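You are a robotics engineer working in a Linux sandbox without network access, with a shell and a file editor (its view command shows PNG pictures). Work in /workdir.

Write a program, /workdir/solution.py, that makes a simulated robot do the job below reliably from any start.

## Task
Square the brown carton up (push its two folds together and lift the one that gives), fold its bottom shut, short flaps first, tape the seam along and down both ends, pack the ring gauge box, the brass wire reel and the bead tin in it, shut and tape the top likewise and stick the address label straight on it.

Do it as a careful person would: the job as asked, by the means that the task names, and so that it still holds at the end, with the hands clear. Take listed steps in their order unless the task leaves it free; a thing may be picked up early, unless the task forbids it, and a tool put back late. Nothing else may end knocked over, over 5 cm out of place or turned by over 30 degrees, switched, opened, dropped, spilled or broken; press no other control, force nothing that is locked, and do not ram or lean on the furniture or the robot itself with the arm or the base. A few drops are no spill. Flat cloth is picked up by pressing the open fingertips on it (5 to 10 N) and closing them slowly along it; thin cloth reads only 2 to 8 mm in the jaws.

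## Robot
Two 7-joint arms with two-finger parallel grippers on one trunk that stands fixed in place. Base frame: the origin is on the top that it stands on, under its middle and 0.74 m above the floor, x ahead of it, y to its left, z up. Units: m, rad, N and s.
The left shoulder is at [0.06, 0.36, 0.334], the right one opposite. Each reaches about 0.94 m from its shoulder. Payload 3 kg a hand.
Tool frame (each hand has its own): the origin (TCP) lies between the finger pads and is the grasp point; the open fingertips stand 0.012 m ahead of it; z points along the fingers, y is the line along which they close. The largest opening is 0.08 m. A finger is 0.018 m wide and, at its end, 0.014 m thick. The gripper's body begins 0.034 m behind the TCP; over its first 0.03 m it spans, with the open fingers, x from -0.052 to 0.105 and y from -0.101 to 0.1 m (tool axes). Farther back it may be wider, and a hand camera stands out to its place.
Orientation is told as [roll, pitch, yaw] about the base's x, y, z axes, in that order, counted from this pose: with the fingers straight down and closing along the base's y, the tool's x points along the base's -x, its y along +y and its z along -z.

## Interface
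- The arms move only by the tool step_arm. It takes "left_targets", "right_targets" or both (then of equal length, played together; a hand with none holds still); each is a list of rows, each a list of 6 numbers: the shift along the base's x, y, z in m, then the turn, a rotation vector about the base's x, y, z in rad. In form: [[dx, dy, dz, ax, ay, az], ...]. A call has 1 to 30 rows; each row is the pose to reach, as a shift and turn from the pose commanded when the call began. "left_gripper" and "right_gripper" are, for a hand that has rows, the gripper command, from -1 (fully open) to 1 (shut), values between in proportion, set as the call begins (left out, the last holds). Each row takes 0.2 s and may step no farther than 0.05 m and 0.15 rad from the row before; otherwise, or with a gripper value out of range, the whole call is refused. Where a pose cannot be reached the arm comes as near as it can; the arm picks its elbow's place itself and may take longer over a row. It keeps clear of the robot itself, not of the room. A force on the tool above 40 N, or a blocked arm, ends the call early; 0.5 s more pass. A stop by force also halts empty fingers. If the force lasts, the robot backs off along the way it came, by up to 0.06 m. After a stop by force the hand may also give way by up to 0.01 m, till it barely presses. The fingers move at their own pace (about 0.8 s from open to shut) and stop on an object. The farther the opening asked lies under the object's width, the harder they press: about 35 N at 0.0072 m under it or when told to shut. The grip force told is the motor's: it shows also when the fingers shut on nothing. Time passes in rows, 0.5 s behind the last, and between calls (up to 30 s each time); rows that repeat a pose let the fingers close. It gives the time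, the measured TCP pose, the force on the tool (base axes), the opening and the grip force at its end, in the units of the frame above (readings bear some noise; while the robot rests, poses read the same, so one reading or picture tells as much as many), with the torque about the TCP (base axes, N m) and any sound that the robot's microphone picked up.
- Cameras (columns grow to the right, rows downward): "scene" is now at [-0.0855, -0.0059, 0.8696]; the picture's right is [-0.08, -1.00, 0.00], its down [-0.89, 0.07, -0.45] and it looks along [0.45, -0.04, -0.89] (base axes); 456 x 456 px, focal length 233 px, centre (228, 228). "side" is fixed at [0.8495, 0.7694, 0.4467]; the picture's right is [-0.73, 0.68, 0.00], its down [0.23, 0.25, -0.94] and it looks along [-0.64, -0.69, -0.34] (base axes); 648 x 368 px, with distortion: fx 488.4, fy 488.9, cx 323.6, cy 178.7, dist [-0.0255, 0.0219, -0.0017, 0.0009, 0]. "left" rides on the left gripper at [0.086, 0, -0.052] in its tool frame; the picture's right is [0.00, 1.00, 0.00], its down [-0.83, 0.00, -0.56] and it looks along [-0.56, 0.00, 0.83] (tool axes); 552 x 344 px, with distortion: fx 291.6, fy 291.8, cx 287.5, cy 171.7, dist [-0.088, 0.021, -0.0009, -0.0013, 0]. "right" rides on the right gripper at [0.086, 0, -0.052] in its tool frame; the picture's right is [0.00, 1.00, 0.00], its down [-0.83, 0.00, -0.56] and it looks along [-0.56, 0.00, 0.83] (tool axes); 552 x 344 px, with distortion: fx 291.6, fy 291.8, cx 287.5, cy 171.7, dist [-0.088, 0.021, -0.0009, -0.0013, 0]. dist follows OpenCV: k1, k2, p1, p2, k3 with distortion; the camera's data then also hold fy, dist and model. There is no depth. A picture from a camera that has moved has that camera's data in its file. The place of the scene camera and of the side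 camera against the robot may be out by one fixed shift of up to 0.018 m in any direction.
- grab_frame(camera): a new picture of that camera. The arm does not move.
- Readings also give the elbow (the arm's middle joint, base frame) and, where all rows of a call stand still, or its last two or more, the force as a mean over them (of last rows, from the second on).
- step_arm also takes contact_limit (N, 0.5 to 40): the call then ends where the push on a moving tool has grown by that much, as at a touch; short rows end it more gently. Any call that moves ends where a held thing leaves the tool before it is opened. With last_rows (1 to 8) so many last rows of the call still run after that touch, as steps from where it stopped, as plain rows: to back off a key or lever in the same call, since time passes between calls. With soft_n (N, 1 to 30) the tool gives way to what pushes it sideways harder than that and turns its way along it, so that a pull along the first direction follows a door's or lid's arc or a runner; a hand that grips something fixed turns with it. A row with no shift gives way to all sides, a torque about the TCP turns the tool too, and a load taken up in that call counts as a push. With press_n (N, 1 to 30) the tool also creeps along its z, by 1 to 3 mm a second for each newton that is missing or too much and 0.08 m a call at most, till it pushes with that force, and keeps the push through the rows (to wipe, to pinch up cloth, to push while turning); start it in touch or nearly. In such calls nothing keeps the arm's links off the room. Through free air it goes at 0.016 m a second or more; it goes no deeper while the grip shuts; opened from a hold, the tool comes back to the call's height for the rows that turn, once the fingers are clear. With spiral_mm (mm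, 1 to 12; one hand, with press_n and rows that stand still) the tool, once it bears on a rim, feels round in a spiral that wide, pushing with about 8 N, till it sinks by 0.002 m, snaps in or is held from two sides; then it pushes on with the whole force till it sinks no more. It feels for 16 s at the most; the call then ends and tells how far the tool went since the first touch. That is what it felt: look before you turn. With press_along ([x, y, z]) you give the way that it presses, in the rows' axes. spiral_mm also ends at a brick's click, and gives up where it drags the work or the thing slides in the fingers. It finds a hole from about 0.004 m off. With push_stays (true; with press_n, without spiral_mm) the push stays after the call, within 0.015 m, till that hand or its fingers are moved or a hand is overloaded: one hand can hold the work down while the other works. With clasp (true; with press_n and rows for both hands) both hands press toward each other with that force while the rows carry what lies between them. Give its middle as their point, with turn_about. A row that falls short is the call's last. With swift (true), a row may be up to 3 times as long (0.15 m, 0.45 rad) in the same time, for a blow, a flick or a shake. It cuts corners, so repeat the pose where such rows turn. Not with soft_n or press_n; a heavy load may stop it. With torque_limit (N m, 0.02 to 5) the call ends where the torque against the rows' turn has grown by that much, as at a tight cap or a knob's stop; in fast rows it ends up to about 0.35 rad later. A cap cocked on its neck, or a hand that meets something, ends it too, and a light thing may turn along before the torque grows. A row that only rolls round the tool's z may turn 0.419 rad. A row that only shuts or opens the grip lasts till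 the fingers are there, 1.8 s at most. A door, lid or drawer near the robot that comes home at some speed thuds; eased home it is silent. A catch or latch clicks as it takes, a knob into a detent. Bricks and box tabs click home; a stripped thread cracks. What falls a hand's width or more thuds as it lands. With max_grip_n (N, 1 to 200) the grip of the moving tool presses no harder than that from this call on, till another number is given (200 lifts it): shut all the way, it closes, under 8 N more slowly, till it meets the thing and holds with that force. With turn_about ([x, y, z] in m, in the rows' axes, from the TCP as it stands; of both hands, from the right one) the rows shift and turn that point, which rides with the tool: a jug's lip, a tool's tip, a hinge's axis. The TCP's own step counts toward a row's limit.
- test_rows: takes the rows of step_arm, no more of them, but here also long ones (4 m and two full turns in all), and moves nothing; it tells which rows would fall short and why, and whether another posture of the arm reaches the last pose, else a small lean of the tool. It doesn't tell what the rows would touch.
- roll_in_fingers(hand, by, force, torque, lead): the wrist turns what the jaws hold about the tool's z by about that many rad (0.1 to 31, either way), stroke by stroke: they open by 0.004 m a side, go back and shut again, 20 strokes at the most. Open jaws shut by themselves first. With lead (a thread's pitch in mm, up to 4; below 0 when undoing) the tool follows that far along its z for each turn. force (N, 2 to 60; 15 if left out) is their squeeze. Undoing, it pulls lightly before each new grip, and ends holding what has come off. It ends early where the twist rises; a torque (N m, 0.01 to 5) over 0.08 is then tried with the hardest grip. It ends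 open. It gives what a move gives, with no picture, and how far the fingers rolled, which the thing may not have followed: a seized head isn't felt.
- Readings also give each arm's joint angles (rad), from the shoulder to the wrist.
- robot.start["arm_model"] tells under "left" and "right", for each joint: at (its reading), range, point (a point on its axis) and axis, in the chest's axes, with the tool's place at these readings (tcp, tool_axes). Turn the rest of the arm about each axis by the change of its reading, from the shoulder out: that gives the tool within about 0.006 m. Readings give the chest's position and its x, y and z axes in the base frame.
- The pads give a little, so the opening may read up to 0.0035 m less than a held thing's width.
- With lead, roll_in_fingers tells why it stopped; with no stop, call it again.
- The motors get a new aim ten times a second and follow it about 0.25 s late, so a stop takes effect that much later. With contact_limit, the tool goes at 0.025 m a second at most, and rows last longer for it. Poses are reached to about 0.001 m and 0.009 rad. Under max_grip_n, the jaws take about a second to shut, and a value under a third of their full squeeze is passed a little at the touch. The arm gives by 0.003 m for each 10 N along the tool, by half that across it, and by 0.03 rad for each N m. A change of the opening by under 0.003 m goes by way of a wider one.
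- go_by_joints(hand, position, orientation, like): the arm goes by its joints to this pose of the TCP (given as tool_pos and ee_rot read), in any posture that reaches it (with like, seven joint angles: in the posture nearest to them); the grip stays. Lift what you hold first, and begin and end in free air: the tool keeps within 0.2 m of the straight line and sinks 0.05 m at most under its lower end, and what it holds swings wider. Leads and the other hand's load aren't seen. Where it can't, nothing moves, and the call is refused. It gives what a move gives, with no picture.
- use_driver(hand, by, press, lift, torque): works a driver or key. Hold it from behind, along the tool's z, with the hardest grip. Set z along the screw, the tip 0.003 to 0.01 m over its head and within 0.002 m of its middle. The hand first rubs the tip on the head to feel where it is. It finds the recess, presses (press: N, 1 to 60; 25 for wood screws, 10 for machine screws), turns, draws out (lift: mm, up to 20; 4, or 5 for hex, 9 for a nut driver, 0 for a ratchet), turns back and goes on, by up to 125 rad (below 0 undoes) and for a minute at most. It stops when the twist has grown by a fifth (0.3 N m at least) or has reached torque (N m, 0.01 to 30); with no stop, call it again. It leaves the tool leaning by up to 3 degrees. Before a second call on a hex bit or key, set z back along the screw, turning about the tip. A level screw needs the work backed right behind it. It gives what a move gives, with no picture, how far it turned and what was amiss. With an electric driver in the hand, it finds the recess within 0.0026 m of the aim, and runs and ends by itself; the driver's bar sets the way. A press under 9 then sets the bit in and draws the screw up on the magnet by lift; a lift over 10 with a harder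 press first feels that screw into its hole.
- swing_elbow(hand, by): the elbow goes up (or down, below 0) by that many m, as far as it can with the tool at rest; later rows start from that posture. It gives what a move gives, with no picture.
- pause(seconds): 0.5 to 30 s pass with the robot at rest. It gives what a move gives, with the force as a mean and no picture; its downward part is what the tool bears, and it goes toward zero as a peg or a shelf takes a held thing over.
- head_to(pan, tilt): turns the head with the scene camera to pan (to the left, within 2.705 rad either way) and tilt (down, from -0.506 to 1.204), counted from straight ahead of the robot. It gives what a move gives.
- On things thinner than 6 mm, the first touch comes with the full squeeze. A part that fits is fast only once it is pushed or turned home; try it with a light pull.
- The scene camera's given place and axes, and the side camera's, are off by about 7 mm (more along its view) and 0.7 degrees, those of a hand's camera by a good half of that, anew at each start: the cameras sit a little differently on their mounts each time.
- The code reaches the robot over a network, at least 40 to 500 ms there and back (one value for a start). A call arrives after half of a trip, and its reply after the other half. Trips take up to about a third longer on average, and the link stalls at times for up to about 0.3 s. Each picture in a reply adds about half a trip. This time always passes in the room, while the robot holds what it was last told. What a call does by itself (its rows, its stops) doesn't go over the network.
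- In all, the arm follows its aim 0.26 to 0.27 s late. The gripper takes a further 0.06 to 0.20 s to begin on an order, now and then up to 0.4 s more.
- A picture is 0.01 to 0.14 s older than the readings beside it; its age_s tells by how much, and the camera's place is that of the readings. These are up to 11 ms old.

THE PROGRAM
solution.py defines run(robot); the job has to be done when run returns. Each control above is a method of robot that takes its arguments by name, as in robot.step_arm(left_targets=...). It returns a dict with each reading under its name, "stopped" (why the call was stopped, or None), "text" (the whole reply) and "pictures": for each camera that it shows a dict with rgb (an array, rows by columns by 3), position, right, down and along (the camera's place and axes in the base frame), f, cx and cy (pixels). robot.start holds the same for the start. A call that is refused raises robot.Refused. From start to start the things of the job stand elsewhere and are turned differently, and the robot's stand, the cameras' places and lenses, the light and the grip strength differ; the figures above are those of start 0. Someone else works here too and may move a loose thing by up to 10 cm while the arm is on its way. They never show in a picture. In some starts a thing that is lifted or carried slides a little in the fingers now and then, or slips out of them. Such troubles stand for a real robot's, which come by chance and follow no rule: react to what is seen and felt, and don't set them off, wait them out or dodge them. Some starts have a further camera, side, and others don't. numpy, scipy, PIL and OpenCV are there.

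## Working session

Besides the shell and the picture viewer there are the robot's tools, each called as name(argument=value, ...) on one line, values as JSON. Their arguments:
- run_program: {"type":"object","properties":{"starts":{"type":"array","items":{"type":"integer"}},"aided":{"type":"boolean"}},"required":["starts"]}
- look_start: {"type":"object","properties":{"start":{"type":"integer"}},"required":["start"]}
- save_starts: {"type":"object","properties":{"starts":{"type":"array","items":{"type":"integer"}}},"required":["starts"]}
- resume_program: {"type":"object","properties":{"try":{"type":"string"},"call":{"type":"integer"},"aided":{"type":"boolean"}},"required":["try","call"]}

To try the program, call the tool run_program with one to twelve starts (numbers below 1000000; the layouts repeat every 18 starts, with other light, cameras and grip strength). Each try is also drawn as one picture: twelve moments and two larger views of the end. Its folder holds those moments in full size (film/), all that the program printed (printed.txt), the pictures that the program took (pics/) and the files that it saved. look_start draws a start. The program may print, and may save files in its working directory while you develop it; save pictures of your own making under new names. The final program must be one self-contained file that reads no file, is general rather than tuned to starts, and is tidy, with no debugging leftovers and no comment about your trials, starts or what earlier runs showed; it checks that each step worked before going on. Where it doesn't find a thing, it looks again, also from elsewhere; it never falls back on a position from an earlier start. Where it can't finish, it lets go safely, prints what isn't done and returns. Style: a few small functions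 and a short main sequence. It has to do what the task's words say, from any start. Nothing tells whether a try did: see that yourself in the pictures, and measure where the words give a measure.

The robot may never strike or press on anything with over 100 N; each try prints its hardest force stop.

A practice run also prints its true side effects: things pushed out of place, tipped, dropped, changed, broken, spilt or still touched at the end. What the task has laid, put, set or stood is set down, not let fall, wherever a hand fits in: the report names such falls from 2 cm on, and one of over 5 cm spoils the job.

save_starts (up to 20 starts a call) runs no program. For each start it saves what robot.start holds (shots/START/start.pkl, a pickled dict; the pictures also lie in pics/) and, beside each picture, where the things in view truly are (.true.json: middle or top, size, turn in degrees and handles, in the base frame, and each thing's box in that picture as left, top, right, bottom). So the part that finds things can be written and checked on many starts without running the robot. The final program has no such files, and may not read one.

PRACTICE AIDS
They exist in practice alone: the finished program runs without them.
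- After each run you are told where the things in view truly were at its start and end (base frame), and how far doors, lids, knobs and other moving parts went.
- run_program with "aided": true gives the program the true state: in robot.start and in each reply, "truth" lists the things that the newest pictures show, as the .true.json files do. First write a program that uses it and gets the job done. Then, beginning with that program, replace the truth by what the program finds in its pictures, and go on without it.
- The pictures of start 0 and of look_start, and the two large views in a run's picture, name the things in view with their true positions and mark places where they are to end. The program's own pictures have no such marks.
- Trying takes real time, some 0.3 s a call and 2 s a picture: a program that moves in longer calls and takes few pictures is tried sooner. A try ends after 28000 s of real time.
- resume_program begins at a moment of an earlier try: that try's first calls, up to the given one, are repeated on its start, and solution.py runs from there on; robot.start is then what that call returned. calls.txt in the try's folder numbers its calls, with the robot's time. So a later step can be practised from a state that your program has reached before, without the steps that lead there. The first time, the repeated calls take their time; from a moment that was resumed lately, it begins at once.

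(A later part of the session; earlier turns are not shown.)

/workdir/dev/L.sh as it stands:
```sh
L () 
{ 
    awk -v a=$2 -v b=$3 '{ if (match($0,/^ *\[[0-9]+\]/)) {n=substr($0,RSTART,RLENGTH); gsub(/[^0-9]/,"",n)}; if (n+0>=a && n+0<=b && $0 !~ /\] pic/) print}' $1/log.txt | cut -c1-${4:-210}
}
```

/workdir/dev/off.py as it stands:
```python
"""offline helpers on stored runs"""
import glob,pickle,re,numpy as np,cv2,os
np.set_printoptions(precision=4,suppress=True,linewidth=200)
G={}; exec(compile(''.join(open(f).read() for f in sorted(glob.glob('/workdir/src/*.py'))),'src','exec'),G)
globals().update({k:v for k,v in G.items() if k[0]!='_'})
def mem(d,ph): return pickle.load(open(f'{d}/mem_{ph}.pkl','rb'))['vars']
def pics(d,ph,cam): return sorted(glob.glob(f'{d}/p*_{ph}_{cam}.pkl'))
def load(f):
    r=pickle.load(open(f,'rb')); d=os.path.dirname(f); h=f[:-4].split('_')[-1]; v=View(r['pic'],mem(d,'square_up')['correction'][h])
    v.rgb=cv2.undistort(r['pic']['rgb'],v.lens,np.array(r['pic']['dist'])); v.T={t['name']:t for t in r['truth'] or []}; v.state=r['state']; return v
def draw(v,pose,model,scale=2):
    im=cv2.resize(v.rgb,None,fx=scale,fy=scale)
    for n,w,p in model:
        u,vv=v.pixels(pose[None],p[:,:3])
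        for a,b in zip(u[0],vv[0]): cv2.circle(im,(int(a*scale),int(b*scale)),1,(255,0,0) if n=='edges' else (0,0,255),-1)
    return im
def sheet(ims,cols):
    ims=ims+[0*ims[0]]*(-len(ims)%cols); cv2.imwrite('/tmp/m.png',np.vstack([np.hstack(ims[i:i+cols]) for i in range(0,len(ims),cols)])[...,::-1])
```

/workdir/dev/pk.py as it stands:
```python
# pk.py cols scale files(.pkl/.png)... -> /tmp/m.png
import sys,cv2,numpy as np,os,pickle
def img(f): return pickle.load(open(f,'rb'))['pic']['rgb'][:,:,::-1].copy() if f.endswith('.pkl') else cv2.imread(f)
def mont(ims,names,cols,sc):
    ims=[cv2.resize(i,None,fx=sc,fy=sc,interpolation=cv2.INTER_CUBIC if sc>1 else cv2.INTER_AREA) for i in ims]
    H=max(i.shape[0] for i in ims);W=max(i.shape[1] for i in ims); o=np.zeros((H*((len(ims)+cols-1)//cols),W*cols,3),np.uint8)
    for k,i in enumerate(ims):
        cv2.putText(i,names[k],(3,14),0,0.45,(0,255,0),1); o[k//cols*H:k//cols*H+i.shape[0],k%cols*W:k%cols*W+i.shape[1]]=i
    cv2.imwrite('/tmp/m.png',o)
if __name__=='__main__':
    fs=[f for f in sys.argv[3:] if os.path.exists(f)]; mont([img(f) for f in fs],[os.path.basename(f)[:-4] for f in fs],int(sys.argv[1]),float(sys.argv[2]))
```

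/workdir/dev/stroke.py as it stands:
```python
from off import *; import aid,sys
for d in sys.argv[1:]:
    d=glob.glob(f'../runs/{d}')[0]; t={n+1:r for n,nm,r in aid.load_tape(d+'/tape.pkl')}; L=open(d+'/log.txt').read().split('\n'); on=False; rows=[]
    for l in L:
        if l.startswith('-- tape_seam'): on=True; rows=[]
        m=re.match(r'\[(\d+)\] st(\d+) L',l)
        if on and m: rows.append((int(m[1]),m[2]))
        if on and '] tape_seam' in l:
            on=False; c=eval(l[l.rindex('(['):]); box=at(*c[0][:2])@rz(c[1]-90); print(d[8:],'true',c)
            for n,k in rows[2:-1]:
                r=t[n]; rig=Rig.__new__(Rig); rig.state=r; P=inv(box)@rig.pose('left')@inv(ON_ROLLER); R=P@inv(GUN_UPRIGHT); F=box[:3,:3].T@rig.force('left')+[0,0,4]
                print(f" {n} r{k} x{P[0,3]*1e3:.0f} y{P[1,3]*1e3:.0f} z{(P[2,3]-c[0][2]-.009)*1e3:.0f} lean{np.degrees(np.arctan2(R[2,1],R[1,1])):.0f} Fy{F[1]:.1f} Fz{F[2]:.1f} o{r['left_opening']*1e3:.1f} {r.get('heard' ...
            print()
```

run_program(starts=[67,71,73,74,78,79,83,85], aided=true)

```text
start 67: the program ran to its end; ended at 384 s after 146 calls; force stops 3, the hardest at 45 N; side effects: none; picture: runs/046_start67/film.png
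truly, at the start (base frame, m): brown carton middle [0.153, 0.143, 0.002], turned 96.0 degrees; ring gauge box middle [0.213, -0.097, 0.019], turned -18.0 degrees; brown carton inside top [0.197, 0.148, 0.079], turned 96.0 degrees; brass wire reel middle [0.147, -0.165, 0.017], turned -18.0 degrees; bead tin middle [0.228, -0.192, 0.018], turned -18.0 degrees; address label middle [0.008, -0.171, 0.075], turned 67.0 degrees
truly, at the end (base frame, m): brown carton middle [0.172, 0.132, 0.127], turned 113.0 degrees; ring gauge box middle [0.213, -0.097, 0.019], turned -18.0 degrees; brown carton inside top [0.101, 0.102, 0.171], turned 113.0 degrees; brass wire reel middle [0.147, -0.165, 0.017], turned -18.0 degrees; bead tin middle [0.228, -0.192, 0.018], turned -18.0 degrees; address label middle [0.008, -0.171, 0.075], turned 67.0 degrees; brown carton front bottom flap middle [0.167, 0.13, 0.215], turned to 7.6 degrees (shut 90.0, open 0.0)
truly, parts that move: brown carton back bottom flap turns from 90 (shut) to 0 (open) degrees: 0 at the start, 0 to 4.9 on the way, 1.4 at the end; brown carton front bottom flap turns from 90 (shut) to 0 (open) degrees: 0 at the start, -0.4 to 28.3 on the way, 7.6 at the end; brown carton left bottom flap turns from 90 (shut) to 0 (open) degrees: 0 at the start, 0 to 90.1 on the way, 69.8 at the end; brown carton back wall turns from 90 (shut) to 0 (open) degrees: 178 at the start, 45 to 178 on the way, 90.1 at the end; brown carton left wall turns from 90 (shut) to 0 (open) degrees: 2 at the start, 2 to 135 on the way, 89.9 at the end; brown carton left top flap turns from 90 (shut) to 0 (open) degrees: 0 at the start, 0 to 0 on the way, 0 at the end; brown carton front top flap turns from 90 (shut) to 0 (open) degrees: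 0 at the start, -4.4 to 0.6 on the way, -0.5 at the end; brown carton back top flap turns from 90 (shut) to 0 (open) degrees: 0 at the start, 0 to 14.8 on the way, 4.3 at the end
survey@0 square_up@5 !! [16] square_up: a move was stopped in row 5 (left hand): the force on the tool passed its limit at 40 N (the readings are from after the stop); the commanded pose is now the m
shut_bottom@51 !! [73] shut_bottom: a move was stopped in row 20 (right hand): the force on the tool passed its limit at 44 N (the readings are from after the stop); the commanded pose is now t
!! [99] shut_bottom: a move was stopped in row 20 (right hand): the force on the tool passed its limit at 45 N (the readings are from after the stop); the commanded pose is now t
!! [116] shut_bottom: the left hand fell short
!! [134] shut_bottom: the left hand fell short
FAILED at call 142: Trouble('gave up') require:33 <- run:86
   [144] final frontb=8 tin/-18 ([0.172, 0.132, 0.127], 113.0, 90) ([0.101, 0.102, 0.171], 113.0)

start 71: the program ran to its end; ended at 900 s after 322 calls; force stops 0; side effects: none; picture: runs/046_start71/film.png
truly, at the start (base frame, m): ring gauge box middle [0.249, -0.134, 0.019], turned 85.0 degrees; brown carton inside top [0.299, 0.135, 0.079], turned 90.0 degrees; brass wire reel middle [0.33, -0.184, 0.017], turned 85.0 degrees; bead tin middle [0.338, -0.098, 0.018], turned 85.0 degrees; address label middle [0.08, -0.13, 0.075], turned 90.0 degrees; brown carton back bottom flap middle [0.343, 0.285, 0.011], turned to 0.0 degrees (shut 90.0, open 0.0); brown carton right bottom flap middle [0.339, 0.315, 0.004], turned to -0.0 degrees (shut 90.0, open 0.0); brown carton front bottom flap middle [0.343, 0.135, 0.002], turned to 0.0 degrees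 (shut 90.0, open 0.0); brown carton left bottom flap middle [0.339, 0.105, 0.008], turned to 0.0 degrees (shut 90.0, open 0.0); brown carton back wall middle [0.254, 0.285, 0.011], turned to 178.0 degrees (shut 90.0, open 0.0); brown carton right wall middle [0.254, 0.315, 0.004], turned to 2.0 degrees (shut 90.0, open 0.0); brown carton left wall middle [0.254, 0.105, 0.008], turned to 2.0 degrees (shut 90.0, open 0.0)
truly, at the end (base frame, m): brown carton middle [0.242, 0.162, 0.052], turned 79.0 degrees; address label middle [0.28, 0.141, 0.105], turned -12.0 degrees; brown carton right top flap middle [0.332, 0.217, 0.099], turned to 89.9 degrees (shut 90.0, open 0.0); brown carton right wall middle [0.338, 0.254, 0.052], turned to 87.6 degrees (shut 90.0, open 0.0); brown carton back top flap middle [0.356, 0.145, 0.103], turned to 89.9 degrees (shut 90.0, open 0.0); brown carton back wall middle [0.393, 0.138, 0.052], turned to 92.4 degrees (shut 90.0, open 0.0); brown carton front top flap middle [0.279, 0.154, 0.103], turned to 90.2 degrees (shut 90.0, open 0.0); picking tray middle [0.294, -0.138, 0.006], turned 85.0 degrees
truly, parts that move: brown carton back bottom flap turns from 90 (shut) to 0 (open) degrees: 0 at the start, -0.4 to 90.3 on the way, 90 at the end; brown carton right bottom flap turns from 90 (shut) to 0 (open) degrees: -0 at the start, -0 to 93 on the way, 89.7 at the end; brown carton front bottom flap turns from 90 (shut) to 0 (open) degrees: 0 at the start, -2.8 to 90.3 on the way, 90 at the end; brown carton left bottom flap turns from 90 (shut) to 0 (open) degrees: 0 at the start, 0 to 92.4 on the way, 89.7 at the end; brown carton back wall turns from 90 (shut) to 0 (open) degrees: 178 at the start, 45 to 178 on the way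, 92.4 at the end; brown carton right wall turns from 90 (shut) to 0 (open) degrees: 2 at the start, 2 to 135 on the way, 87.6 at the end; brown carton left wall turns from 90 (shut) to 0 (open) degrees: 2 at the start, 2 to 135 on the way, 87.6 at the end; brown carton back top flap turns from 90 (shut) to 0 (open) degrees: 0 at the start, -129 to 90.3 on the way, 89.9 at the end
survey@0 square_up@5 shut_bottom@40 turn_over@116 pack@150 shut_top@211 stick_label@288 == end at call 320
   [322] final backb=90 backt=90 backW=92 frontb=90 frontt=90 leftt=90 rightb=90 rightt=90 rightW=88 box[0.34,0.141,0.019]/168/0 tin[0.361,0.138,0.048]/-166/0 reel[0.309,0.145,0.047]/-165/0 label[0.28,0.141,0.105]/-12/0 tin/-166 ([0.242, 0.162, 0.052], 79.0, 90) ([0.317, 0.147, 0.008], 79.0)

start 73: the program ran to its end; ended at 826 s after 324 calls; force stops 0; side effects: none; picture: runs/046_start73/film.png
truly, at the start (base frame, m): brown carton middle [0.254, 0.135, 0.002], turned 90.0 degrees; ring gauge box middle [0.325, -0.152, 0.019], turned -4.0 degrees; brown carton inside top [0.299, 0.135, 0.079], turned 90.0 degrees; brass wire reel middle [0.277, -0.234, 0.017], turned -4.0 degrees; bead tin middle [0.363, -0.24, 0.018], turned -4.0 degrees; address label middle [0.08, -0.13, 0.075], turned 90.0 degrees; brown carton front bottom flap middle [0.343, 0.135, 0.002], turned to 0.0 degrees (shut 90.0, open 0.0); brown carton left bottom flap middle [0.339, 0.105, 0.008], turned to 0.0 degrees (shut 90.0, open 0.0); brown carton back bottom flap middle [0.343, 0.285, 0.011], turned to 0.0 degrees (shut 90.0, open 0.0); brown carton left wall middle [0.254, 0.105, 0.008], turned to 2.0 degrees (shut 90.0, open 0.0); brown carton back wall middle [0.254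, 0.285, 0.011], turned to 178.0 degrees (shut 90.0, open 0.0); brown carton left top flap middle [0.169, 0.105, 0.008], turned to 0.0 degrees (shut 90.0, open 0.0); brown carton front top flap middle [0.165, 0.135, 0.002], turned to 0.0 degrees (shut 90.0, open 0.0)
truly, at the end (base frame, m): brown carton middle [0.238, 0.154, 0.052], turned 80.0 degrees; address label middle [0.28, 0.133, 0.105], turned -10.0 degrees; brown carton right top flap middle [0.328, 0.211, 0.099], turned to 90.0 degrees (shut 90.0, open 0.0); brown carton right wall middle [0.333, 0.249, 0.052], turned to 87.6 degrees (shut 90.0, open 0.0); brown carton back top flap middle [0.353, 0.14, 0.103], turned to 89.9 degrees (shut 90.0, open 0.0); brown carton back wall middle [0.39, 0.133, 0.052], turned to 92.4 degrees (shut 90.0, open 0.0); brown carton front top flap middle [0.276, 0.148, 0.103], turned to 90.3 degrees (shut 90.0, open 0.0); picking tray middle [0.322, -0.197, 0.006], turned -4.0 degrees; brown carton left top flap middle [0.301, 0.076, 0.099], turned to 90.0 degrees (shut 90.0, open 0.0)
truly, parts that move: brown carton front bottom flap turns from 90 (shut) to 0 (open) degrees: 0 at the start, -1.6 to 90.3 on the way, 90 at the end; brown carton left bottom flap turns from 90 (shut) to 0 (open) degrees: 0 at the start, 0 to 91.7 on the way, 89.7 at the end; brown carton back bottom flap turns from 90 (shut) to 0 (open) degrees: 0 at the start, 0 to 90.3 on the way, 90 at the end; brown carton left wall turns from 90 (shut) to 0 (open) degrees: 2 at the start, 2 to 135 on the way, 87.6 at the end; brown carton back wall turns from 90 (shut) to 0 (open) degrees: 178 at the start, 45 to 178 on the way, 92.4 at the end; brown carton left top flap turns from 90 (shut)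 to 0 (open) degrees: 0 at the start, 0 to 90.1 on the way, 90 at the end; brown carton front top flap turns from 90 (shut) to 0 (open) degrees: 0 at the start, -2.4 to 90.3 on the way, 90.3 at the end; brown carton back top flap turns from 90 (shut) to 0 (open) degrees: 0 at the start, -127.6 to 90.3 on the way, 89.9 at the end
survey@0 square_up@5 shut_bottom@41 turn_over@117 pack@151 shut_top@213 stick_label@290 == end at call 322
   [324] final backb=90 backt=90 backW=92 frontb=90 frontt=90 leftt=90 rightt=90 rightW=88 box[0.334,0.135,0.019]/170/0 tin[0.358,0.132,0.048]/123/0 reel[0.3,0.141,0.047]/122/0 label[0.28,0.133,0.105]/-10/0 tin/123 ([0.238, 0.154, 0.052], 80.0, 90) ([0.314, 0.141, 0.008], 80.0)

start 74: the program ran to its end; ended at 788 s after 321 calls; force stops 0; side effects: none; picture: runs/046_start74/film.png
truly, at the start (base frame, m): ring gauge box middle [0.299, -0.213, 0.019], turned -76.0 degrees; brown carton inside top [0.299, 0.135, 0.079], turned 90.0 degrees; brass wire reel middle [0.206, -0.193, 0.017], turned -76.0 degrees; bead tin middle [0.227, -0.276, 0.018], turned -76.0 degrees; address label middle [0.08, -0.13, 0.075], turned 90.0 degrees; brown carton front bottom flap middle [0.343, 0.135, 0.002], turned to 0.0 degrees (shut 90.0, open 0.0); brown carton left bottom flap middle [0.339, 0.105, 0.008], turned to 0.0 degrees (shut 90.0, open 0.0); brown carton back bottom flap middle [0.343, 0.285, 0.011], turned to 0.0 degrees (shut 90.0, open 0.0); brown carton left wall middle [0.254, 0.105, 0.008], turned to 2.0 degrees (shut 90.0, open 0.0); brown carton back wall middle [0.254, 0.285, 0.011], turned to 178.0 degrees (shut 90.0, open 0.0)
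truly, at the end (base frame, m): brown carton middle [0.234, 0.145, 0.052], turned 80.0 degrees; address label middle [0.277, 0.123, 0.105], turned -11.0 degrees; brown carton right top flap middle [0.323, 0.202, 0.099], turned to 89.9 degrees (shut 90.0, open 0.0); brown carton right wall middle [0.329, 0.24, 0.052], turned to 87.6 degrees (shut 90.0, open 0.0); brown carton back top flap middle [0.349, 0.131, 0.103], turned to 89.9 degrees (shut 90.0, open 0.0); brown carton back wall middle [0.386, 0.125, 0.052], turned to 92.4 degrees (shut 90.0, open 0.0); brown carton front top flap middle [0.272, 0.139, 0.103], turned to 90.2 degrees (shut 90.0, open 0.0); brown carton left top flap middle [0.297, 0.068, 0.099], turned to 89.9 degrees (shut 90.0, open 0.0); picking tray middle [0.255, -0.224, 0.006], turned -76.0 degrees
truly, parts that move: brown carton front bottom flap turns from 90 (shut) to 0 (open) degrees: 0 at the start, -1.2 to 90.3 on the way, 90 at the end; brown carton left bottom flap turns from 90 (shut) to 0 (open) degrees: 0 at the start, 0 to 92.5 on the way, 89.7 at the end; brown carton back bottom flap turns from 90 (shut) to 0 (open) degrees: 0 at the start, -0.1 to 90.3 on the way, 90 at the end; brown carton left wall turns from 90 (shut) to 0 (open) degrees: 2 at the start, 2 to 135 on the way, 87.6 at the end; brown carton back wall turns from 90 (shut) to 0 (open) degrees: 178 at the start, 45 to 178 on the way, 92.4 at the end; brown carton back top flap turns from 90 (shut) to 0 (open) degrees: 0 at the start, -127.8 to 90.3 on the way, 89.9 at the end; brown carton left top flap turns from 90 (shut) to 0 (open) degrees: 0 at the start, 0 to 90.5 on the way, 89.9 at the end; brown carton front top flap turns from 90 (shut) to 0 (open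) degrees: 0 at the start, -2.5 to 90.3 on the way, 90.2 at the end
survey@0 square_up@5 shut_bottom@40 turn_over@116 pack@149 shut_top@210 stick_label@287 == end at call 319
   [321] final backb=90 backt=90 backW=92 frontb=90 frontt=90 leftt=90 rightt=90 rightW=88 box[0.322,0.129,0.019]/-12/0 tin[0.349,0.125,0.048]/47/0 reel[0.293,0.135,0.047]/64/0 label[0.277,0.123,0.105]/-11/0 tin/47 ([0.234, 0.145, 0.052], 80.0, 90) ([0.31, 0.132, 0.008], 80.0)

start 78: the program ran to its end; ended at 791 s after 328 calls; force stops 0; side effects: none; picture: runs/046_start78/film.png
truly, at the start (base frame, m): brown carton middle [0.287, 0.174, 0.002], turned 94.0 degrees; ring gauge box middle [0.271, -0.22, 0.019], turned -117.0 degrees; brown carton inside top [0.332, 0.178, 0.079], turned 94.0 degrees; brass wire reel middle [0.215, -0.144, 0.017], turned -117.0 degrees; bead tin middle [0.176, -0.22, 0.018], turned -117.0 degrees; address label middle [0.044, -0.146, 0.075], turned 91.0 degrees; brown carton left bottom flap middle [0.374, 0.151, 0.008], turned to 0.0 degrees (shut 90.0, open 0.0); brown carton front bottom flap middle [0.376, 0.181, 0.002], turned to 0.0 degrees (shut 90.0, open 0.0); brown carton back bottom flap middle [0.364, 0.33, 0.011], turned to 0.0 degrees (shut 90.0, open 0.0); brown carton left wall middle [0.289, 0.144, 0.008], turned to 2.0 degrees (shut 90.0, open 0.0); brown carton back wall middle [0.276, 0.324, 0.011], turned to 178.0 degrees (shut 90.0, open 0.0); brown carton left top flap middle [0.205, 0.138, 0.008], turned to 0.0 degrees (shut 90.0, open 0.0); brown carton front top flap middle [0.198, 0.168, 0.002], turned to 0.0 degrees (shut 90.0, open 0.0); brown carton back top flap middle [0.187, 0.317, 0.011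], turned to 0.0 degrees (shut 90.0, open 0.0)
truly, at the end (base frame, m): brown carton middle [0.239, 0.156, 0.052], turned 79.0 degrees; address label middle [0.279, 0.131, 0.105], turned -11.0 degrees; brown carton right top flap middle [0.329, 0.21, 0.099], turned to 89.9 degrees (shut 90.0, open 0.0); brown carton right wall middle [0.335, 0.248, 0.052], turned to 88.3 degrees (shut 90.0, open 0.0); brown carton back top flap middle [0.353, 0.138, 0.103], turned to 90.0 degrees (shut 90.0, open 0.0); brown carton back wall middle [0.39, 0.131, 0.052], turned to 91.7 degrees (shut 90.0, open 0.0); brown carton front top flap middle [0.276, 0.148, 0.103], turned to 90.3 degrees (shut 90.0, open 0.0); brown carton left top flap middle [0.301, 0.076, 0.099], turned to 89.9 degrees (shut 90.0, open 0.0); picking tray middle [0.231, -0.199, 0.006], turned -117.0 degrees
truly, parts that move: brown carton left bottom flap turns from 90 (shut) to 0 (open) degrees: 0 at the start, 0 to 92.3 on the way, 89.7 at the end; brown carton front bottom flap turns from 90 (shut) to 0 (open) degrees: 0 at the start, -2.4 to 90.3 on the way, 90 at the end; brown carton back bottom flap turns from 90 (shut) to 0 (open) degrees: 0 at the start, 0 to 90.3 on the way, 90 at the end; brown carton left wall turns from 90 (shut) to 0 (open) degrees: 2 at the start, 2 to 135 on the way, 88.3 at the end; brown carton back wall turns from 90 (shut) to 0 (open) degrees: 178 at the start, 45 to 178 on the way, 91.7 at the end; brown carton left top flap turns from 90 (shut) to 0 (open) degrees: 0 at the start, 0 to 90 on the way, 89.9 at the end; brown carton front top flap turns from 90 (shut) to 0 (open) degrees: 0 at the start, -2.4 to 90.3 on the way, 90.3 at the end; brown carton back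 top flap turns from 90 (shut) to 0 (open) degrees: 0 at the start, -128.8 to 90.3 on the way, 90 at the end
survey@0 square_up@5 shut_bottom@46 turn_over@122 pack@156 shut_top@217 stick_label@294 == end at call 326
   [328] final backb=90 backt=90 backW=92 frontb=90 frontt=90 leftt=90 rightt=90 rightW=88 box[0.327,0.136,0.019]/-13/0 tin[0.35,0.131,0.048]/20/0 reel[0.302,0.142,0.047]/-9/0 label[0.279,0.131,0.105]/-11/0 tin/20 ([0.239, 0.156, 0.052], 79.0, 90) ([0.314, 0.141, 0.008], 79.0)

start 79: the program ran to its end; ended at 561 s after 202 calls; force stops 0; side effects: none; picture: runs/046_start79/film.png
truly, at the start (base frame, m): ring gauge box middle [0.279, -0.278, 0.019], turned -148.0 degrees; brown carton inside top [0.299, 0.135, 0.079], turned 90.0 degrees; brass wire reel middle [0.27, -0.184, 0.017], turned -148.0 degrees; bead tin middle [0.197, -0.229, 0.018], turned -148.0 degrees; address label middle [0.08, -0.13, 0.075], turned 90.0 degrees; brown carton front bottom flap middle [0.343, 0.135, 0.002], turned to 0.0 degrees (shut 90.0, open 0.0); brown carton left bottom flap middle [0.339, 0.105, 0.008], turned to 0.0 degrees (shut 90.0, open 0.0); brown carton back bottom flap middle [0.343, 0.285, 0.011], turned to 0.0 degrees (shut 90.0, open 0.0)
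truly, at the end (base frame, m): brown carton middle [0.368, 0.114, 0.127], turned 80.0 degrees; ring gauge box middle [0.279, -0.278, 0.019], turned -148.0 degrees; brown carton inside top [0.293, 0.128, 0.171], turned 80.0 degrees; brass wire reel middle [0.27, -0.184, 0.017], turned -148.0 degrees; bead tin middle [0.197, -0.229, 0.018], turned -148.0 degrees; address label middle [0.08, -0.13, 0.075], turned 90.0 degrees; brown carton right bottom flap middle [0.304, 0.199, 0.173], turned to 90.0 degrees (shut 90.0, open 0.0); brown carton right wall middle [0.313, 0.237, 0.127], turned to 87.4 degrees (shut 90.0, open 0.0); brown carton front bottom flap middle [0.331, 0.121, 0.177], turned to 90.3 degrees (shut 90.0, open 0.0); brown carton back bottom flap middle [0.256, 0.142, 0.177], turned to 90.3 degrees (shut 90.0, open 0.0); brown carton right top flap middle [0.313, 0.237, 0.042], turned to -0.0 degrees (shut 90.0, open 0.0); brown carton left bottom flap middle [0.282, 0.064, 0.173], turned to 90.0 degrees (shut 90.0, open 0.0); brown carton back wall middle [0.218, 0.149, 0.127], turned to 92.6 degrees (shut 90.0, open 0.0); brown carton front top flap middle [0.368, 0.114, 0.038], turned to -0.3 degrees (shut 90.0, open 0.0); picking tray middle [0.255, -0.24, 0.006], turned -148.0 degrees; brown carton left wall middle [0.274, 0.027, 0.127], turned to 87.4 degrees (shut 90.0, open 0.0)
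truly, parts that move: brown carton front bottom flap turns from 90 (shut) to 0 (open) degrees: 0 at the start, -1.6 to 90.3 on the way, 90.3 at the end; brown carton left bottom flap turns from 90 (shut) to 0 (open) degrees: 0 at the start, 0 to 91.9 on the way, 90 at the end; brown carton back bottom flap turns from 90 (shut) to 0 (open) degrees: 0 at the start, 0 to 90.3 on the way, 90.3 at the end; brown carton right bottom flap turns from 90 (shut) to 0 (open) degrees: -0 at the start, -0 to 91.9 on the way, 90 at the end; brown carton back wall turns from 90 (shut) to 0 (open) degrees: 178 at the start, 45 to 178 on the way, 92.6 at the end; brown carton right wall turns from 90 (shut) to 0 (open) degrees: 2 at the start, 2 to 135 on the way, 87.4 at the end; brown carton back top flap turns from 90 (shut) to 0 (open) degrees: 0 at the start, -1.1 to 3.8 on the way, 1.6 at the end; brown carton left wall turns from 90 (shut) to 0 (open) degrees: 2 at the start, 2 to 135 on the way, 87.4 at the end
survey@0 square_up@5 shut_bottom@40 !! [116] shut_bottom: the tape does not cover the seam and both ends
!! [141] shut_bottom: the long flaps are not held down
!! [167] shut_bottom: the long flaps are not held down
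!! [193] shut_bottom: the long flaps are not held down
FAILED at call 200: Trouble('gave up') require:33 <- run:86
   [202] final backb=90 backW=93 frontb=90 frontt=-0 leftb=90 leftW=87 rightb=90 rightt=-0 rightW=87 tin/-148 ([0.368, 0.114, 0.127], 80.0, 90) ([0.293, 0.128, 0.171], 80.0)

start 83: the program ran to its end; ended at 737 s after 291 calls; force stops 2, the hardest at 52 N; side effects: none; picture: runs/046_start83/film.png
truly, at the start (base frame, m): ring gauge box middle [0.204, -0.205, 0.019], turned 148.0 degrees; brown carton inside top [0.195, 0.136, 0.079], turned 60.0 degrees; brass wire reel middle [0.285, -0.156, 0.017], turned 148.0 degrees; bead tin middle [0.212, -0.11, 0.018], turned 148.0 degrees; address label middle [0.04, -0.133, 0.075], turned 83.0 degrees; brown carton back bottom flap middle [0.309, 0.242, 0.011], turned to 0.0 degrees (shut 90.0, open 0.0); brown carton back wall middle [0.232, 0.287, 0.011], turned to 178.0 degrees (shut 90.0, open 0.0); picking tray middle [0.228, -0.167, 0.006], turned 148.0 degrees; brown carton front bottom flap middle [0.233, 0.113, 0.002], turned to 0.0 degrees (shut 90.0, open 0.0); brown carton left bottom flap middle [0.214, 0.089, 0.008], turned to 0.0 degrees (shut 90.0, open 0.0); brown carton back top flap middle [0.156, 0.332, 0.011], turned to 0.0 degrees (shut 90.0, open 0.0)
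truly, at the end (base frame, m): brown carton middle [0.098, 0.033, 0.053], turned 131.0 degrees; ring gauge box middle [0.165, 0.09, 0.019], turned 40.0 degrees; brass wire reel middle [0.15, 0.08, 0.047], turned -52.0 degrees; bead tin middle [0.192, 0.113, 0.048], turned -21.0 degrees; address label middle [0.04, -0.133, 0.075], turned 83.0 degrees; brown carton back top flap middle [0.206, 0.134, 0.141], turned to 8.3 degrees (shut 90.0, open 0.0); brown carton back wall middle [0.21, 0.138, 0.052], turned to 92.5 degrees (shut 90.0, open 0.0)
truly, parts that move: brown carton back bottom flap turns from 90 (shut) to 0 (open) degrees: 0 at the start, 0 to 90.3 on the way, 89.9 at the end; brown carton back wall turns from 90 (shut) to 0 (open) degrees: 178 at the start, 45 to 178 on the way, 92.5 at the end; brown carton front bottom flap turns from 90 (shut) to 0 (open) degrees: 0 at the start, -2.5 to 90.3 on the way, 89.9 at the end; brown carton left bottom flap turns from 90 (shut) to 0 (open) degrees: 0 at the start, 0 to 91.2 on the way, 89.7 at the end; brown carton back top flap turns from 90 (shut) to 0 (open) degrees: 0 at the start, -128.4 to 61.8 on the way, 8.3 at the end; brown carton left wall turns from 90 (shut) to 0 (open) degrees: 2 at the start, 2 to 135 on the way, 87.5 at the end; brown carton front top flap turns from 90 (shut) to 0 (open) degrees: 0 at the start, -2.3 to 5.2 on the way, 0.9 at the end; brown carton left top flap turns from 90 (shut) to 0 (open) degrees: 0 at the start, -0.4 to 90.4 on the way, 60.3 at the end
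survey@0 square_up@5 shut_bottom@41 turn_over@117 pack@151 shut_top@213 !! [231] shut_top: the right hand fell short
!! [233] letting go: the right hand fell short
!! [235] letting go: the right hand fell short
!! [237] letting go: the right hand fell short
!! [238] shut_top: the left hand fell short
!! [240] letting go: the right hand fell short
!! [242] letting go: the right hand fell short
!! [244] letting go: the right hand fell short
!! [259] shut_top: a move was stopped in row 6 (right hand): the force on the tool passed its limit at 45 N (the readings are from after the stop); the commanded pose is now the m
!! [282] shut_top: a move was stopped in row 7 (right hand): the force on the tool passed its limit at 52 N (the readings are from after the stop); the commanded pose is now the m
FAILED at call 289: Trouble('gave up') require:33 <- run:86
   [291] final backt=8 backW=92 box[0.165,0.09,0.019]/40/0 tin[0.192,0.113,0.048]/-21/0 reel[0.15,0.08,0.047]/-52/0 tin/-21 ([0.098, 0.033, 0.053], 131.0, 90) ([0.156, 0.083, 0.008], 131.0)

start 85: the program ran to its end; ended at 691 s after 274 calls; force stops 1, the hardest at 52 N; side effects: none; picture: runs/046_start85/film.png
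truly, at the start (base frame, m): brown carton middle [0.153, 0.143, 0.002], turned 96.0 degrees; ring gauge box middle [0.213, -0.097, 0.019], turned -18.0 degrees; brown carton inside top [0.197, 0.148, 0.079], turned 96.0 degrees; brass wire reel middle [0.147, -0.165, 0.017], turned -18.0 degrees; bead tin middle [0.228, -0.192, 0.018], turned -18.0 degrees; address label middle [0.008, -0.171, 0.075], turned 67.0 degrees
truly, at the end (base frame, m): brown carton middle [0.081, 0.084, 0.053], turned 111.0 degrees; ring gauge box middle [0.166, 0.113, 0.019], turned -158.0 degrees; brass wire reel middle [0.14, 0.104, 0.047], turned 122.0 degrees; bead tin middle [0.193, 0.125, 0.048], turned 137.0 degrees; address label middle [0.008, -0.171, 0.075], turned 67.0 degrees; brown carton back top flap middle [0.222, 0.145, 0.141], turned to 0.9 degrees (shut 90.0, open 0.0); brown carton back wall middle [0.222, 0.145, 0.052], turned to 92.5 degrees (shut 90.0, open 0.0); brown carton right top flap middle [0.127, 0.184, 0.118], turned to 60.9 degrees (shut 90.0, open 0.0)
truly, parts that move: brown carton back bottom flap turns from 90 (shut) to 0 (open) degrees: 0 at the start, 0 to 90.3 on the way, 89.9 at the end; brown carton front bottom flap turns from 90 (shut) to 0 (open) degrees: 0 at the start, -2.7 to 90.3 on the way, 89.9 at the end; brown carton left bottom flap turns from 90 (shut) to 0 (open) degrees: 0 at the start, 0 to 92.6 on the way, 89.7 at the end; brown carton back wall turns from 90 (shut) to 0 (open) degrees: 178 at the start, 45 to 178 on the way, 92.5 at the end; brown carton left wall turns from 90 (shut) to 0 (open) degrees: 2 at the start, 2 to 135 on the way, 87.5 at the end; brown carton left top flap turns from 90 (shut) to 0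 (open) degrees: 0 at the start, -0.7 to 89.9 on the way, 59.7 at the end; brown carton front top flap turns from 90 (shut) to 0 (open) degrees: 0 at the start, -2 to 3.3 on the way, 0.9 at the end; brown carton back top flap turns from 90 (shut) to 0 (open) degrees: 0 at the start, -125.6 to 62.2 on the way, 0.9 at the end
survey@0 square_up@5 shut_bottom@40 turn_over@115 pack@149 shut_top@211 !! [229] shut_top: the right hand fell short
!! [231] letting go: the right hand fell short
!! [233] letting go: the right hand fell short
!! [235] letting go: the right hand fell short
!! [236] shut_top: the left hand fell short
!! [238] letting go: the right hand fell short
!! [240] letting go: the right hand fell short
!! [242] letting go: the right hand fell short
!! [243] shut_top: the left hand fell short
!! [245] letting go: the right hand fell short
!! [247] letting go: the right hand fell short
!! [249] letting go: the right hand fell short
!! [264] shut_top: a move was stopped in row 7 (right hand): the force on the tool passed its limit at 52 N (the readings are from after the stop); the commanded pose is now the m
FAILED at call 272: Trouble('gave up') require:33 <- run:86
   [274] final backt=1 backW=92 rightt=61 box[0.166,0.113,0.019]/-158/0 tin[0.193,0.125,0.048]/137/0 reel[0.14,0.104,0.047]/122/0 tin/137 ([0.081, 0.084, 0.053], 111.0, 90) ([0.153, 0.111, 0.008], 111.0)
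```

```bash
cd /workdir/runs; . ../dev/L.sh; L 046_start85 220 231 200; echo; L 046_start67 6 17 200; echo; L 046_start67 51 73 200 | grep -v "^--"
```

```text
   fit recognise  [0.2343, 0.1318, 0.0] yaw -12.5 shear 1.1 score 0.40
   fit recognise  [0.2351, 0.134, 0.0] yaw -12.9 shear 2.7 score 0.53
   [222] look_at_carton backb=90 backt=-75 backW=92 frontt=-0 leftb=90 leftt=60 leftW=88 rightb=90 rightt=61 rightW=88 box[0.246,0.125,0.019]/168/0 tin[0.276,0.12,0.048]/103/0 reel[0.219,0.133,0.047]/
-- fold_long_flaps
[223] st30 L p=[0.4746 0.1975 0.2097] F=[0.0 -0.6 0.5] T=[-0.0 -0.1 -0.0] o=0.0495 q=[0.1 0.5 0.3 1.8 0.0 1.9 -2.2]  
[223] st30 R p=[0.2385 0.1047 0.2337] F=[-0.1 -0.1 0.1] T=[-0.0 0.0 -0.0] o=0.0794 q=[0.4 -0.0 0.7 2.4 0.3 0.8 1.0]  
[224] st8 L p=[0.4568 0.155 0.1763] F=[-1.1 -0.5 0.8] T=[0.0 -0.0 -0.0] o=0.0495 q=[0.0 0.7 0.5 1.6 0.0 2.0 -2.8]  
[224] st8 R p=[0.2039 0.1416 0.2119] F=[0.1 0.2 -0.4] T=[-0.0 0.0 0.0] o=0.0794 q=[0.6 0.1 0.8 2.3 -0.3 0.8 1.7]  
[225] go0 L p=[0.4569 0.1541 0.1761] F=[-0.7 0.6 0.4] T=[0.0 0.0 0.0] o=0.0495 q=[-0.3 0.9 0.8 1.6 -0.1 2.0 -2.6]  
[226] st12 L p=[0.3976 0.1526 0.0987] F=[0.7 0.1 -0.4] T=[0.0 0.0 -0.0] o=0.0495 q=[-0.3 0.9 0.8 1.8 -0.2 1.8 -2.6]  
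[226] st12 R p=[0.2022 0.1405 0.1144] F=[1.1 1.5 2.6] T=[0.0 0.0 -0.1] o=0.0795 q=[0.6 0.4 0.6 2.3 -0.6 0.6 2.0]  
[227] st30 L p=[0.3076 0.1741 0.1675] F=[1.6 -1.1 0.0] T=[-0.0 -0.0 0.1] o=0.0495 q=[-0.7 -0.3 1.3 2.6 0.5 1.2 -3.2]  
[228] st10 L p=[0.2798 0.1797 0.1419] F=[1.7 -1.5 3.5] T=[-0.1 -0.0 0.1] o=0.0501 q=[-0.8 -0.6 1.4 2.7 0.7 1.3 -3.4]  
[229] st6 R p=[0.1974 0.1258 0.1571] F=[-0.3 -0.2 -0.3] T=[-0.0 0.0 -0.0] o=0.0794 q=[1.7 0.2 -0.4 2.4 -0.1 0.6 1.6]  right OOR: row 4 (row 4: the arm would meet the other arm; short by 0.023 m and 0.
!! [229] shut_top: the right hand fell short
-- let_go
[230] st5 R p=[0.1975 0.1259 0.1571] F=[-0.4 0.1 0.6] T=[0.0 0.0 0.0] o=0.0794 q=[1.7 0.2 -0.4 2.4 -0.1 0.6 1.6]  
[231] st11 R p=[0.1975 0.1259 0.1571] F=[0.1 0.6 -0.4] T=[-0.0 -0.0 -0.0] o=0.0794 q=[1.7 0.2 -0.4 2.4 -0.1 0.6 1.6]  right OOR: row 1 (row 1: the arm would meet the other arm; short by 0.013 m and 0.
!! [231] letting go: the right hand fell short
-- let_go

[6] st4 L p=[0.2817 0.2125 0.279] F=[-0.2 -0.7 0.2] T=[0.0 -0.0 -0.0] o=0.0799 q=[0.2 -0.2 0.2 2.5 0.3 1.7 0.2]  
   fit glance flat carton [0.1681, 0.0383, -0.0] yaw 6.2 shear -0.0 score 0.51
[8] st23 L p=[0.4834 0.4023 0.3299] F=[-0.1 0.2 0.2] T=[0.0 0.0 0.0] o=0.0799 q=[-0.0 -0.4 -0.1 2.5 -0.0 1.0 -0.1]  
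[8] st23 R p=[0.1515 0.1794 0.0406] F=[0.0 -0.4 0.8] T=[-0.0 -0.0 0.0] o=0.0803 q=[1.0 0.6 0.4 2.2 -0.4 0.5 0.0]  
[9] st4 R p=[0.1559 0.1766 0.0248] F=[0.2 -0.7 4.0] T=[0.0 0.2 0.1] o=0.0803 q=[1.0 0.6 0.3 2.2 -0.5 0.4 0.0]  
[10] st17 R p=[0.2762 0.1767 0.0243] F=[-4.4 1.1 15.6] T=[0.1 -0.2 0.1] o=0.0797 q=[0.9 0.6 0.3 2.1 -0.4 0.5 0.0]  
[11] st14 R p=[0.4472 -0.1536 0.2978] F=[0.9 0.5 0.0] T=[-0.0 0.0 0.0] o=0.0797 q=[0.4 -0.3 0.1 2.5 0.0 1.0 -0.3]  
[12] st6 L p=[0.3772 0.2115 0.2995] F=[1.0 -0.1 0.9] T=[0.0 0.0 0.0] o=0.0799 q=[0.2 -0.1 0.1 2.3 0.2 1.7 0.2]  
   fit glance flat carton [0.2546, 0.0365, 0.0] yaw -7.8 shear 0.0 score 0.60
   [14] drag_to_edge backb=0 backt=0 backW=178 frontb=0 frontt=0 leftb=0 leftt=0 leftW=2 tin/-18 ([0.265, 0.142, 0.002], 82.0, 0) ([0.309, 0.136, 0.079], 82.0)
-- squeeze
[15] st11 L p=[0.3096 0.4181 0.0331] F=[1.2 0.4 0.3] T=[0.0 0.0 0.0] o=0.0001 q=[-0.1 0.2 -0.1 2.8 -0.2 0.6 -0.1]  
[15] st11 R p=[0.2529 0.0145 0.0298] F=[0.8 0.3 -0.5] T=[0.0 -0.0 0.0] o=0.0 q=[0.8 0.4 0.2 2.6 -0.4 0.2 -0.0]  
[16] st5 L p=[0.3049 0.4186 0.0151] F=[-0.6 -0.6 0.6] T=[0.0 -0.0 0.0] o=0.0001 q=[-0.1 0.3 -0.1 2.8 -0.2 0.5 -0.1] stopped in row 5 (left hand): passed its limit at 40 N 
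[16] st5 R p=[0.2532 0.0172 0.0144] F=[0.6 -0.1 -0.2] T=[0.0 -0.0 -0.0] o=0.0 q=[0.8 0.4 0.2 2.6 -0.4 0.2 -0.0] stopped in row 5 (left hand): passed its limit at 40 N 
!! [16] square_up: a move was stopped in row 5 (left hand): the force on the tool passed its limit at 40 N (the readings are from after the stop); the commanded pose is now the m
-- let_go
[17] st5 R p=[0.2532 0.0171 0.0143] F=[-0.8 0.3 -0.3] T=[-0.0 -0.0 0.0] o=0.0158 q=[0.8 0.4 0.2 2.6 -0.4 0.2 -0.0]  

[51] go0 R p=[0.4803 -0.3598 0.3301] F=[-0.6 1.4 0.1] T=[0.0 -0.0 -0.0] o=0.0799 q=[-0.1 -0.4 0.1 2.5 0.0 1.0 -0.0]  
== shut_bottom
[52] st11 L p=[0.392 0.2489 0.355] F=[0.2 0.2 0.8] T=[-0.0 0.0 0.0] o=0.0797 q=[0.1 0.0 -0.0 2.1 0.4 2.1 -0.2]  
[52] st11 R p=[0.3471 -0.0056 0.3661] F=[0.1 0.8 -0.3] T=[0.0 0.0 0.0] o=0.0799 q=[0.3 -0.0 0.3 2.1 0.8 1.7 0.1]  
   fit recognise  [0.2358, 0.1348, 0.0] yaw -11.9 shear 1.7 score 0.59
   [55] look_at_carton backb=0 backW=91 frontb=0 frontt=0 leftb=0 leftt=0 leftW=89 rightb=0 rightt=1 rightW=89 tin/-18 ([0.311, 0.118, 0.127], 78.0, 90) ([0.236, 0.134, 0.171], 78.0)
[56] st30 L p=[0.2272 0.2054 0.1996] F=[0.4 4.6 4.0] T=[0.1 -0.0 0.0] o=0.0002 q=[0.2 -0.6 0.1 3.0 0.7 1.2 -0.5]  
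[56] st30 R p=[0.2021 0.0736 0.1978] F=[-1.1 -3.2 4.5] T=[-0.0 -0.0 -0.0] o=0.0001 q=[0.6 -0.1 0.6 2.7 1.6 0.6 -0.2]  
[57] st25 L p=[0.3187 0.2357 0.2976] F=[0.2 1.0 0.5] T=[0.0 0.0 -0.0] o=0.0002 q=[0.1 -0.5 -0.0 2.7 0.5 1.5 -0.4]  
[57] st25 R p=[0.2681 0.0118 0.3016] F=[-0.3 0.2 0.2] T=[0.0 0.0 0.0] o=0.0001 q=[0.4 -0.5 0.4 2.7 1.2 0.9 0.1]  
   [58] fold_short_flaps backb=0 backW=90 frontb=0 frontt=1 leftb=62 leftt=0 leftW=90 rightb=63 rightt=1 rightW=90 tin/-18 ([0.313, 0.118, 0.127], 77.0, 90) ([0.238, 0.134, 0.171], 77.0)
[59] st8 L p=[0.3879 0.2468 0.3532] F=[0.2 -1.3 0.2] T=[-0.0 0.0 0.0] o=0.0796 q=[0.1 0.0 -0.0 2.1 0.4 2.1 -0.2]  
[59] st8 R p=[0.3473 -0.006 0.3637] F=[0.7 -0.2 -1.3] T=[-0.0 0.0 -0.0] o=0.0797 q=[0.3 -0.0 0.2 2.1 0.8 1.7 0.1]  
   fit recognise  [0.2345, 0.123, 0.0] yaw -12.2 shear -6.4 score 0.50
   fit recognise  [0.2361, 0.1318, 0.0] yaw -12.4 shear -0.2 score 0.64
   [62] look_at_carton backb=0 backW=90 frontb=0 frontt=1 leftb=62 leftt=0 leftW=90 rightb=63 rightt=1 rightW=90 tin/-18 ([0.313, 0.118, 0.127], 77.0, 90) ([0.238, 0.134, 0.171], 77.0)
[63] st30 L p=[0.4253 0.1803 0.329] F=[-0.3 0.6 -0.9] T=[0.0 -0.0 0.0] o=0.0497 q=[0.3 0.0 0.1 2.1 0.1 1.7 -2.6]  
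[63] st30 R p=[0.2203 0.1219 0.2923] F=[-0.7 -0.3 -0.1] T=[-0.0 0.0 0.0] o=0.0797 q=[0.5 -0.1 0.8 2.3 0.1 0.9 1.3]  
[64] st3 L p=[0.4144 0.1638 0.3238] F=[-0.4 -0.1 0.0] T=[-0.0 0.0 0.0] o=0.0497 q=[0.3 0.0 0.1 2.1 0.1 1.8 -2.9]  
[64] st3 R p=[0.2037 0.1379 0.2844] F=[-0.5 -0.9 -0.5] T=[-0.0 0.0 0.0] o=0.0797 q=[0.5 -0.0 0.8 2.2 -0.1 0.9 1.6]  
[65] go0 L p=[0.4145 0.162 0.3222] F=[-0.1 0.6 0.7] T=[0.0 0.0 0.0] o=0.0497 q=[-1.0 0.3 1.5 2.1 -0.0 1.7 -2.8]  
[66] st13 L p=[0.3536 0.1614 0.2424] F=[0.2 -0.2 0.2] T=[0.0 -0.0 0.0] o=0.0497 q=[-1.2 0.3 1.7 2.3 -0.0 1.5 -2.7]  
[66] st13 R p=[0.2047 0.1413 0.188] F=[-0.5 -1.2 1.5] T=[-0.0 0.1 0.0] o=0.0796 q=[0.5 0.2 0.8 2.3 -0.4 0.7 1.8]  
[67] st21 L p=[0.2862 0.1774 0.2219] F=[12.2 -0.6 21.6] T=[-0.6 0.3 0.3] o=0.0493 q=[-1.6 0.6 2.1 2.7 -0.2 1.3 -2.5]  
[68] st6 R p=[0.1869 0.0698 0.276] F=[0.5 0.2 -0.2] T=[-0.0 0.0 0.0] o=0.0797 q=[0.5 -0.3 0.8 2.5 0.1 0.9 1.4]  
[69] st5 L p=[0.2759 0.1793 0.1966] F=[0.4 0.4 -0.4] T=[0.0 -0.0 0.0] o=0.0496 q=[-1.5 0.5 2.1 2.7 -0.2 1.2 -2.5]  
[70] st15 R p=[0.0949 0.0728 0.2958] F=[0.1 0.7 0.4] T=[0.0 0.0 -0.0] o=0.0163 q=[1.0 -0.4 0.4 2.6 0.5 0.8 -0.3]  
[71] go0 R p=[0.095 0.0722 0.2966] F=[0.3 -0.2 0.1] T=[0.0 -0.0 -0.0] o=0.0163 q=[0.8 -0.5 0.6 2.6 0.6 0.8 -0.4]  
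[72] st8 L p=[0.2757 0.179 0.1516] F=[-0.3 1.0 0.0] T=[-0.0 -0.0 0.0] o=0.0497 q=[-1.4 0.4 1.9 2.7 -0.2 1.1 -2.6]  
[73] st30 R p=[0.1373 0.0652 0.2513] F=[-2.2 -1.0 1.1] T=[0.0 -0.0 0.0] o=0.0375 q=[0.8 -0.3 0.6 2.6 0.6 0.7 -0.5] stopped in row 20 (right hand): passed its limit at 44 N 
!! [73] shut_bottom: a move was stopped in row 20 (right hand): the force on the tool passed its limit at 44 N (the readings are from after the stop); the commanded pose is now t
```

```bash
cd /workdir/runs; . ../dev/L.sh; python ../dev/stroke.py 046_start79 2>&1 | tail -25 | cut -c1-160; L 046_start79 114 116;  L 046_start79 138 141; python ../dev/pk.py 3 0.9 046_start79/p11[4-6]*_left.pkl 046_start79/p11[4-6]*_right.pkl 046_start79/p141*left.pkl
```

```text
046_start79 true ([0.302, 0.131, 0.171], 80.0)
 83 r24 x2 y112 z-7 lean-35 Fy3.9 Fz-1.0 o23.6 rip; 84 r15 x3 y110 z13 lean-36 Fy-0.6 Fz0.9 o21.9 ; 85 r6 x3 y108 z12 lean-37 Fy1.2 Fz6.6 o21.9 rip; 86 r30 x3 y
   fit recognise  [0.3339, 0.1587, 0.0] yaw -6.9 shear 7.0 score 0.36
   fit recognise  [0.3036, 0.1386, 0.0] yaw -9.9 shear -1.7 score 0.63
   [116] look_at_carton backb=90 backW=92 frontb=90 frontt=1 leftb=90 leftt=0 leftW=88 rightb=90 rightt=-0 rightW=88 tin/-148 ([0.377, 0.118, 0.127], 80.0, 90) ([0.302, 0.131, 0.171], 80.0)
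!! [116] shut_bottom: the tape does not cover the seam and both ends
-- let_go
[138] st7 R p=[0.2858 0.0635 0.1953] F=[0.0 0.1 0.6] T=[0.0 -0.0 -0.0] o=0.0163 q=[0.5 -0.0 0.6 2.6 0.2 0.4 -0.5]  
[139] st8 R p=[0.2862 0.0639 0.192] F=[-2.6 -6.9 19.5] T=[-0.2 0.2 0.0] o=0.0163 q=[0.5 -0.0 0.6 2.6 0.2 0.4 -0.5]  
[140] st17 L p=[0.3729 0.2175 0.3597] F=[-0.5 -0.9 -0.3] T=[-0.0 -0.0 -0.0] o=0.08 q=[-2.0 0.6 2.5 2.4 -0.2 1.5 -1.1]  
   fit recognise  [0.3065, 0.1345, 0.0] yaw -7.8 shear -1.1 score 0.38
   fit recognise  [0.3296, 0.1441, 0.0] yaw -9.0 shear 1.0 score 0.58
   fit recognise  [0.284, 0.1376, 0.0] yaw -9.0 shear 5.4 score 0.49
   fit recognise  [0.3064, 0.1354, 0.0] yaw -9.4 shear -0.7 score 0.55
!! [141] shut_bottom: the long flaps are not held down
-- let_go
```

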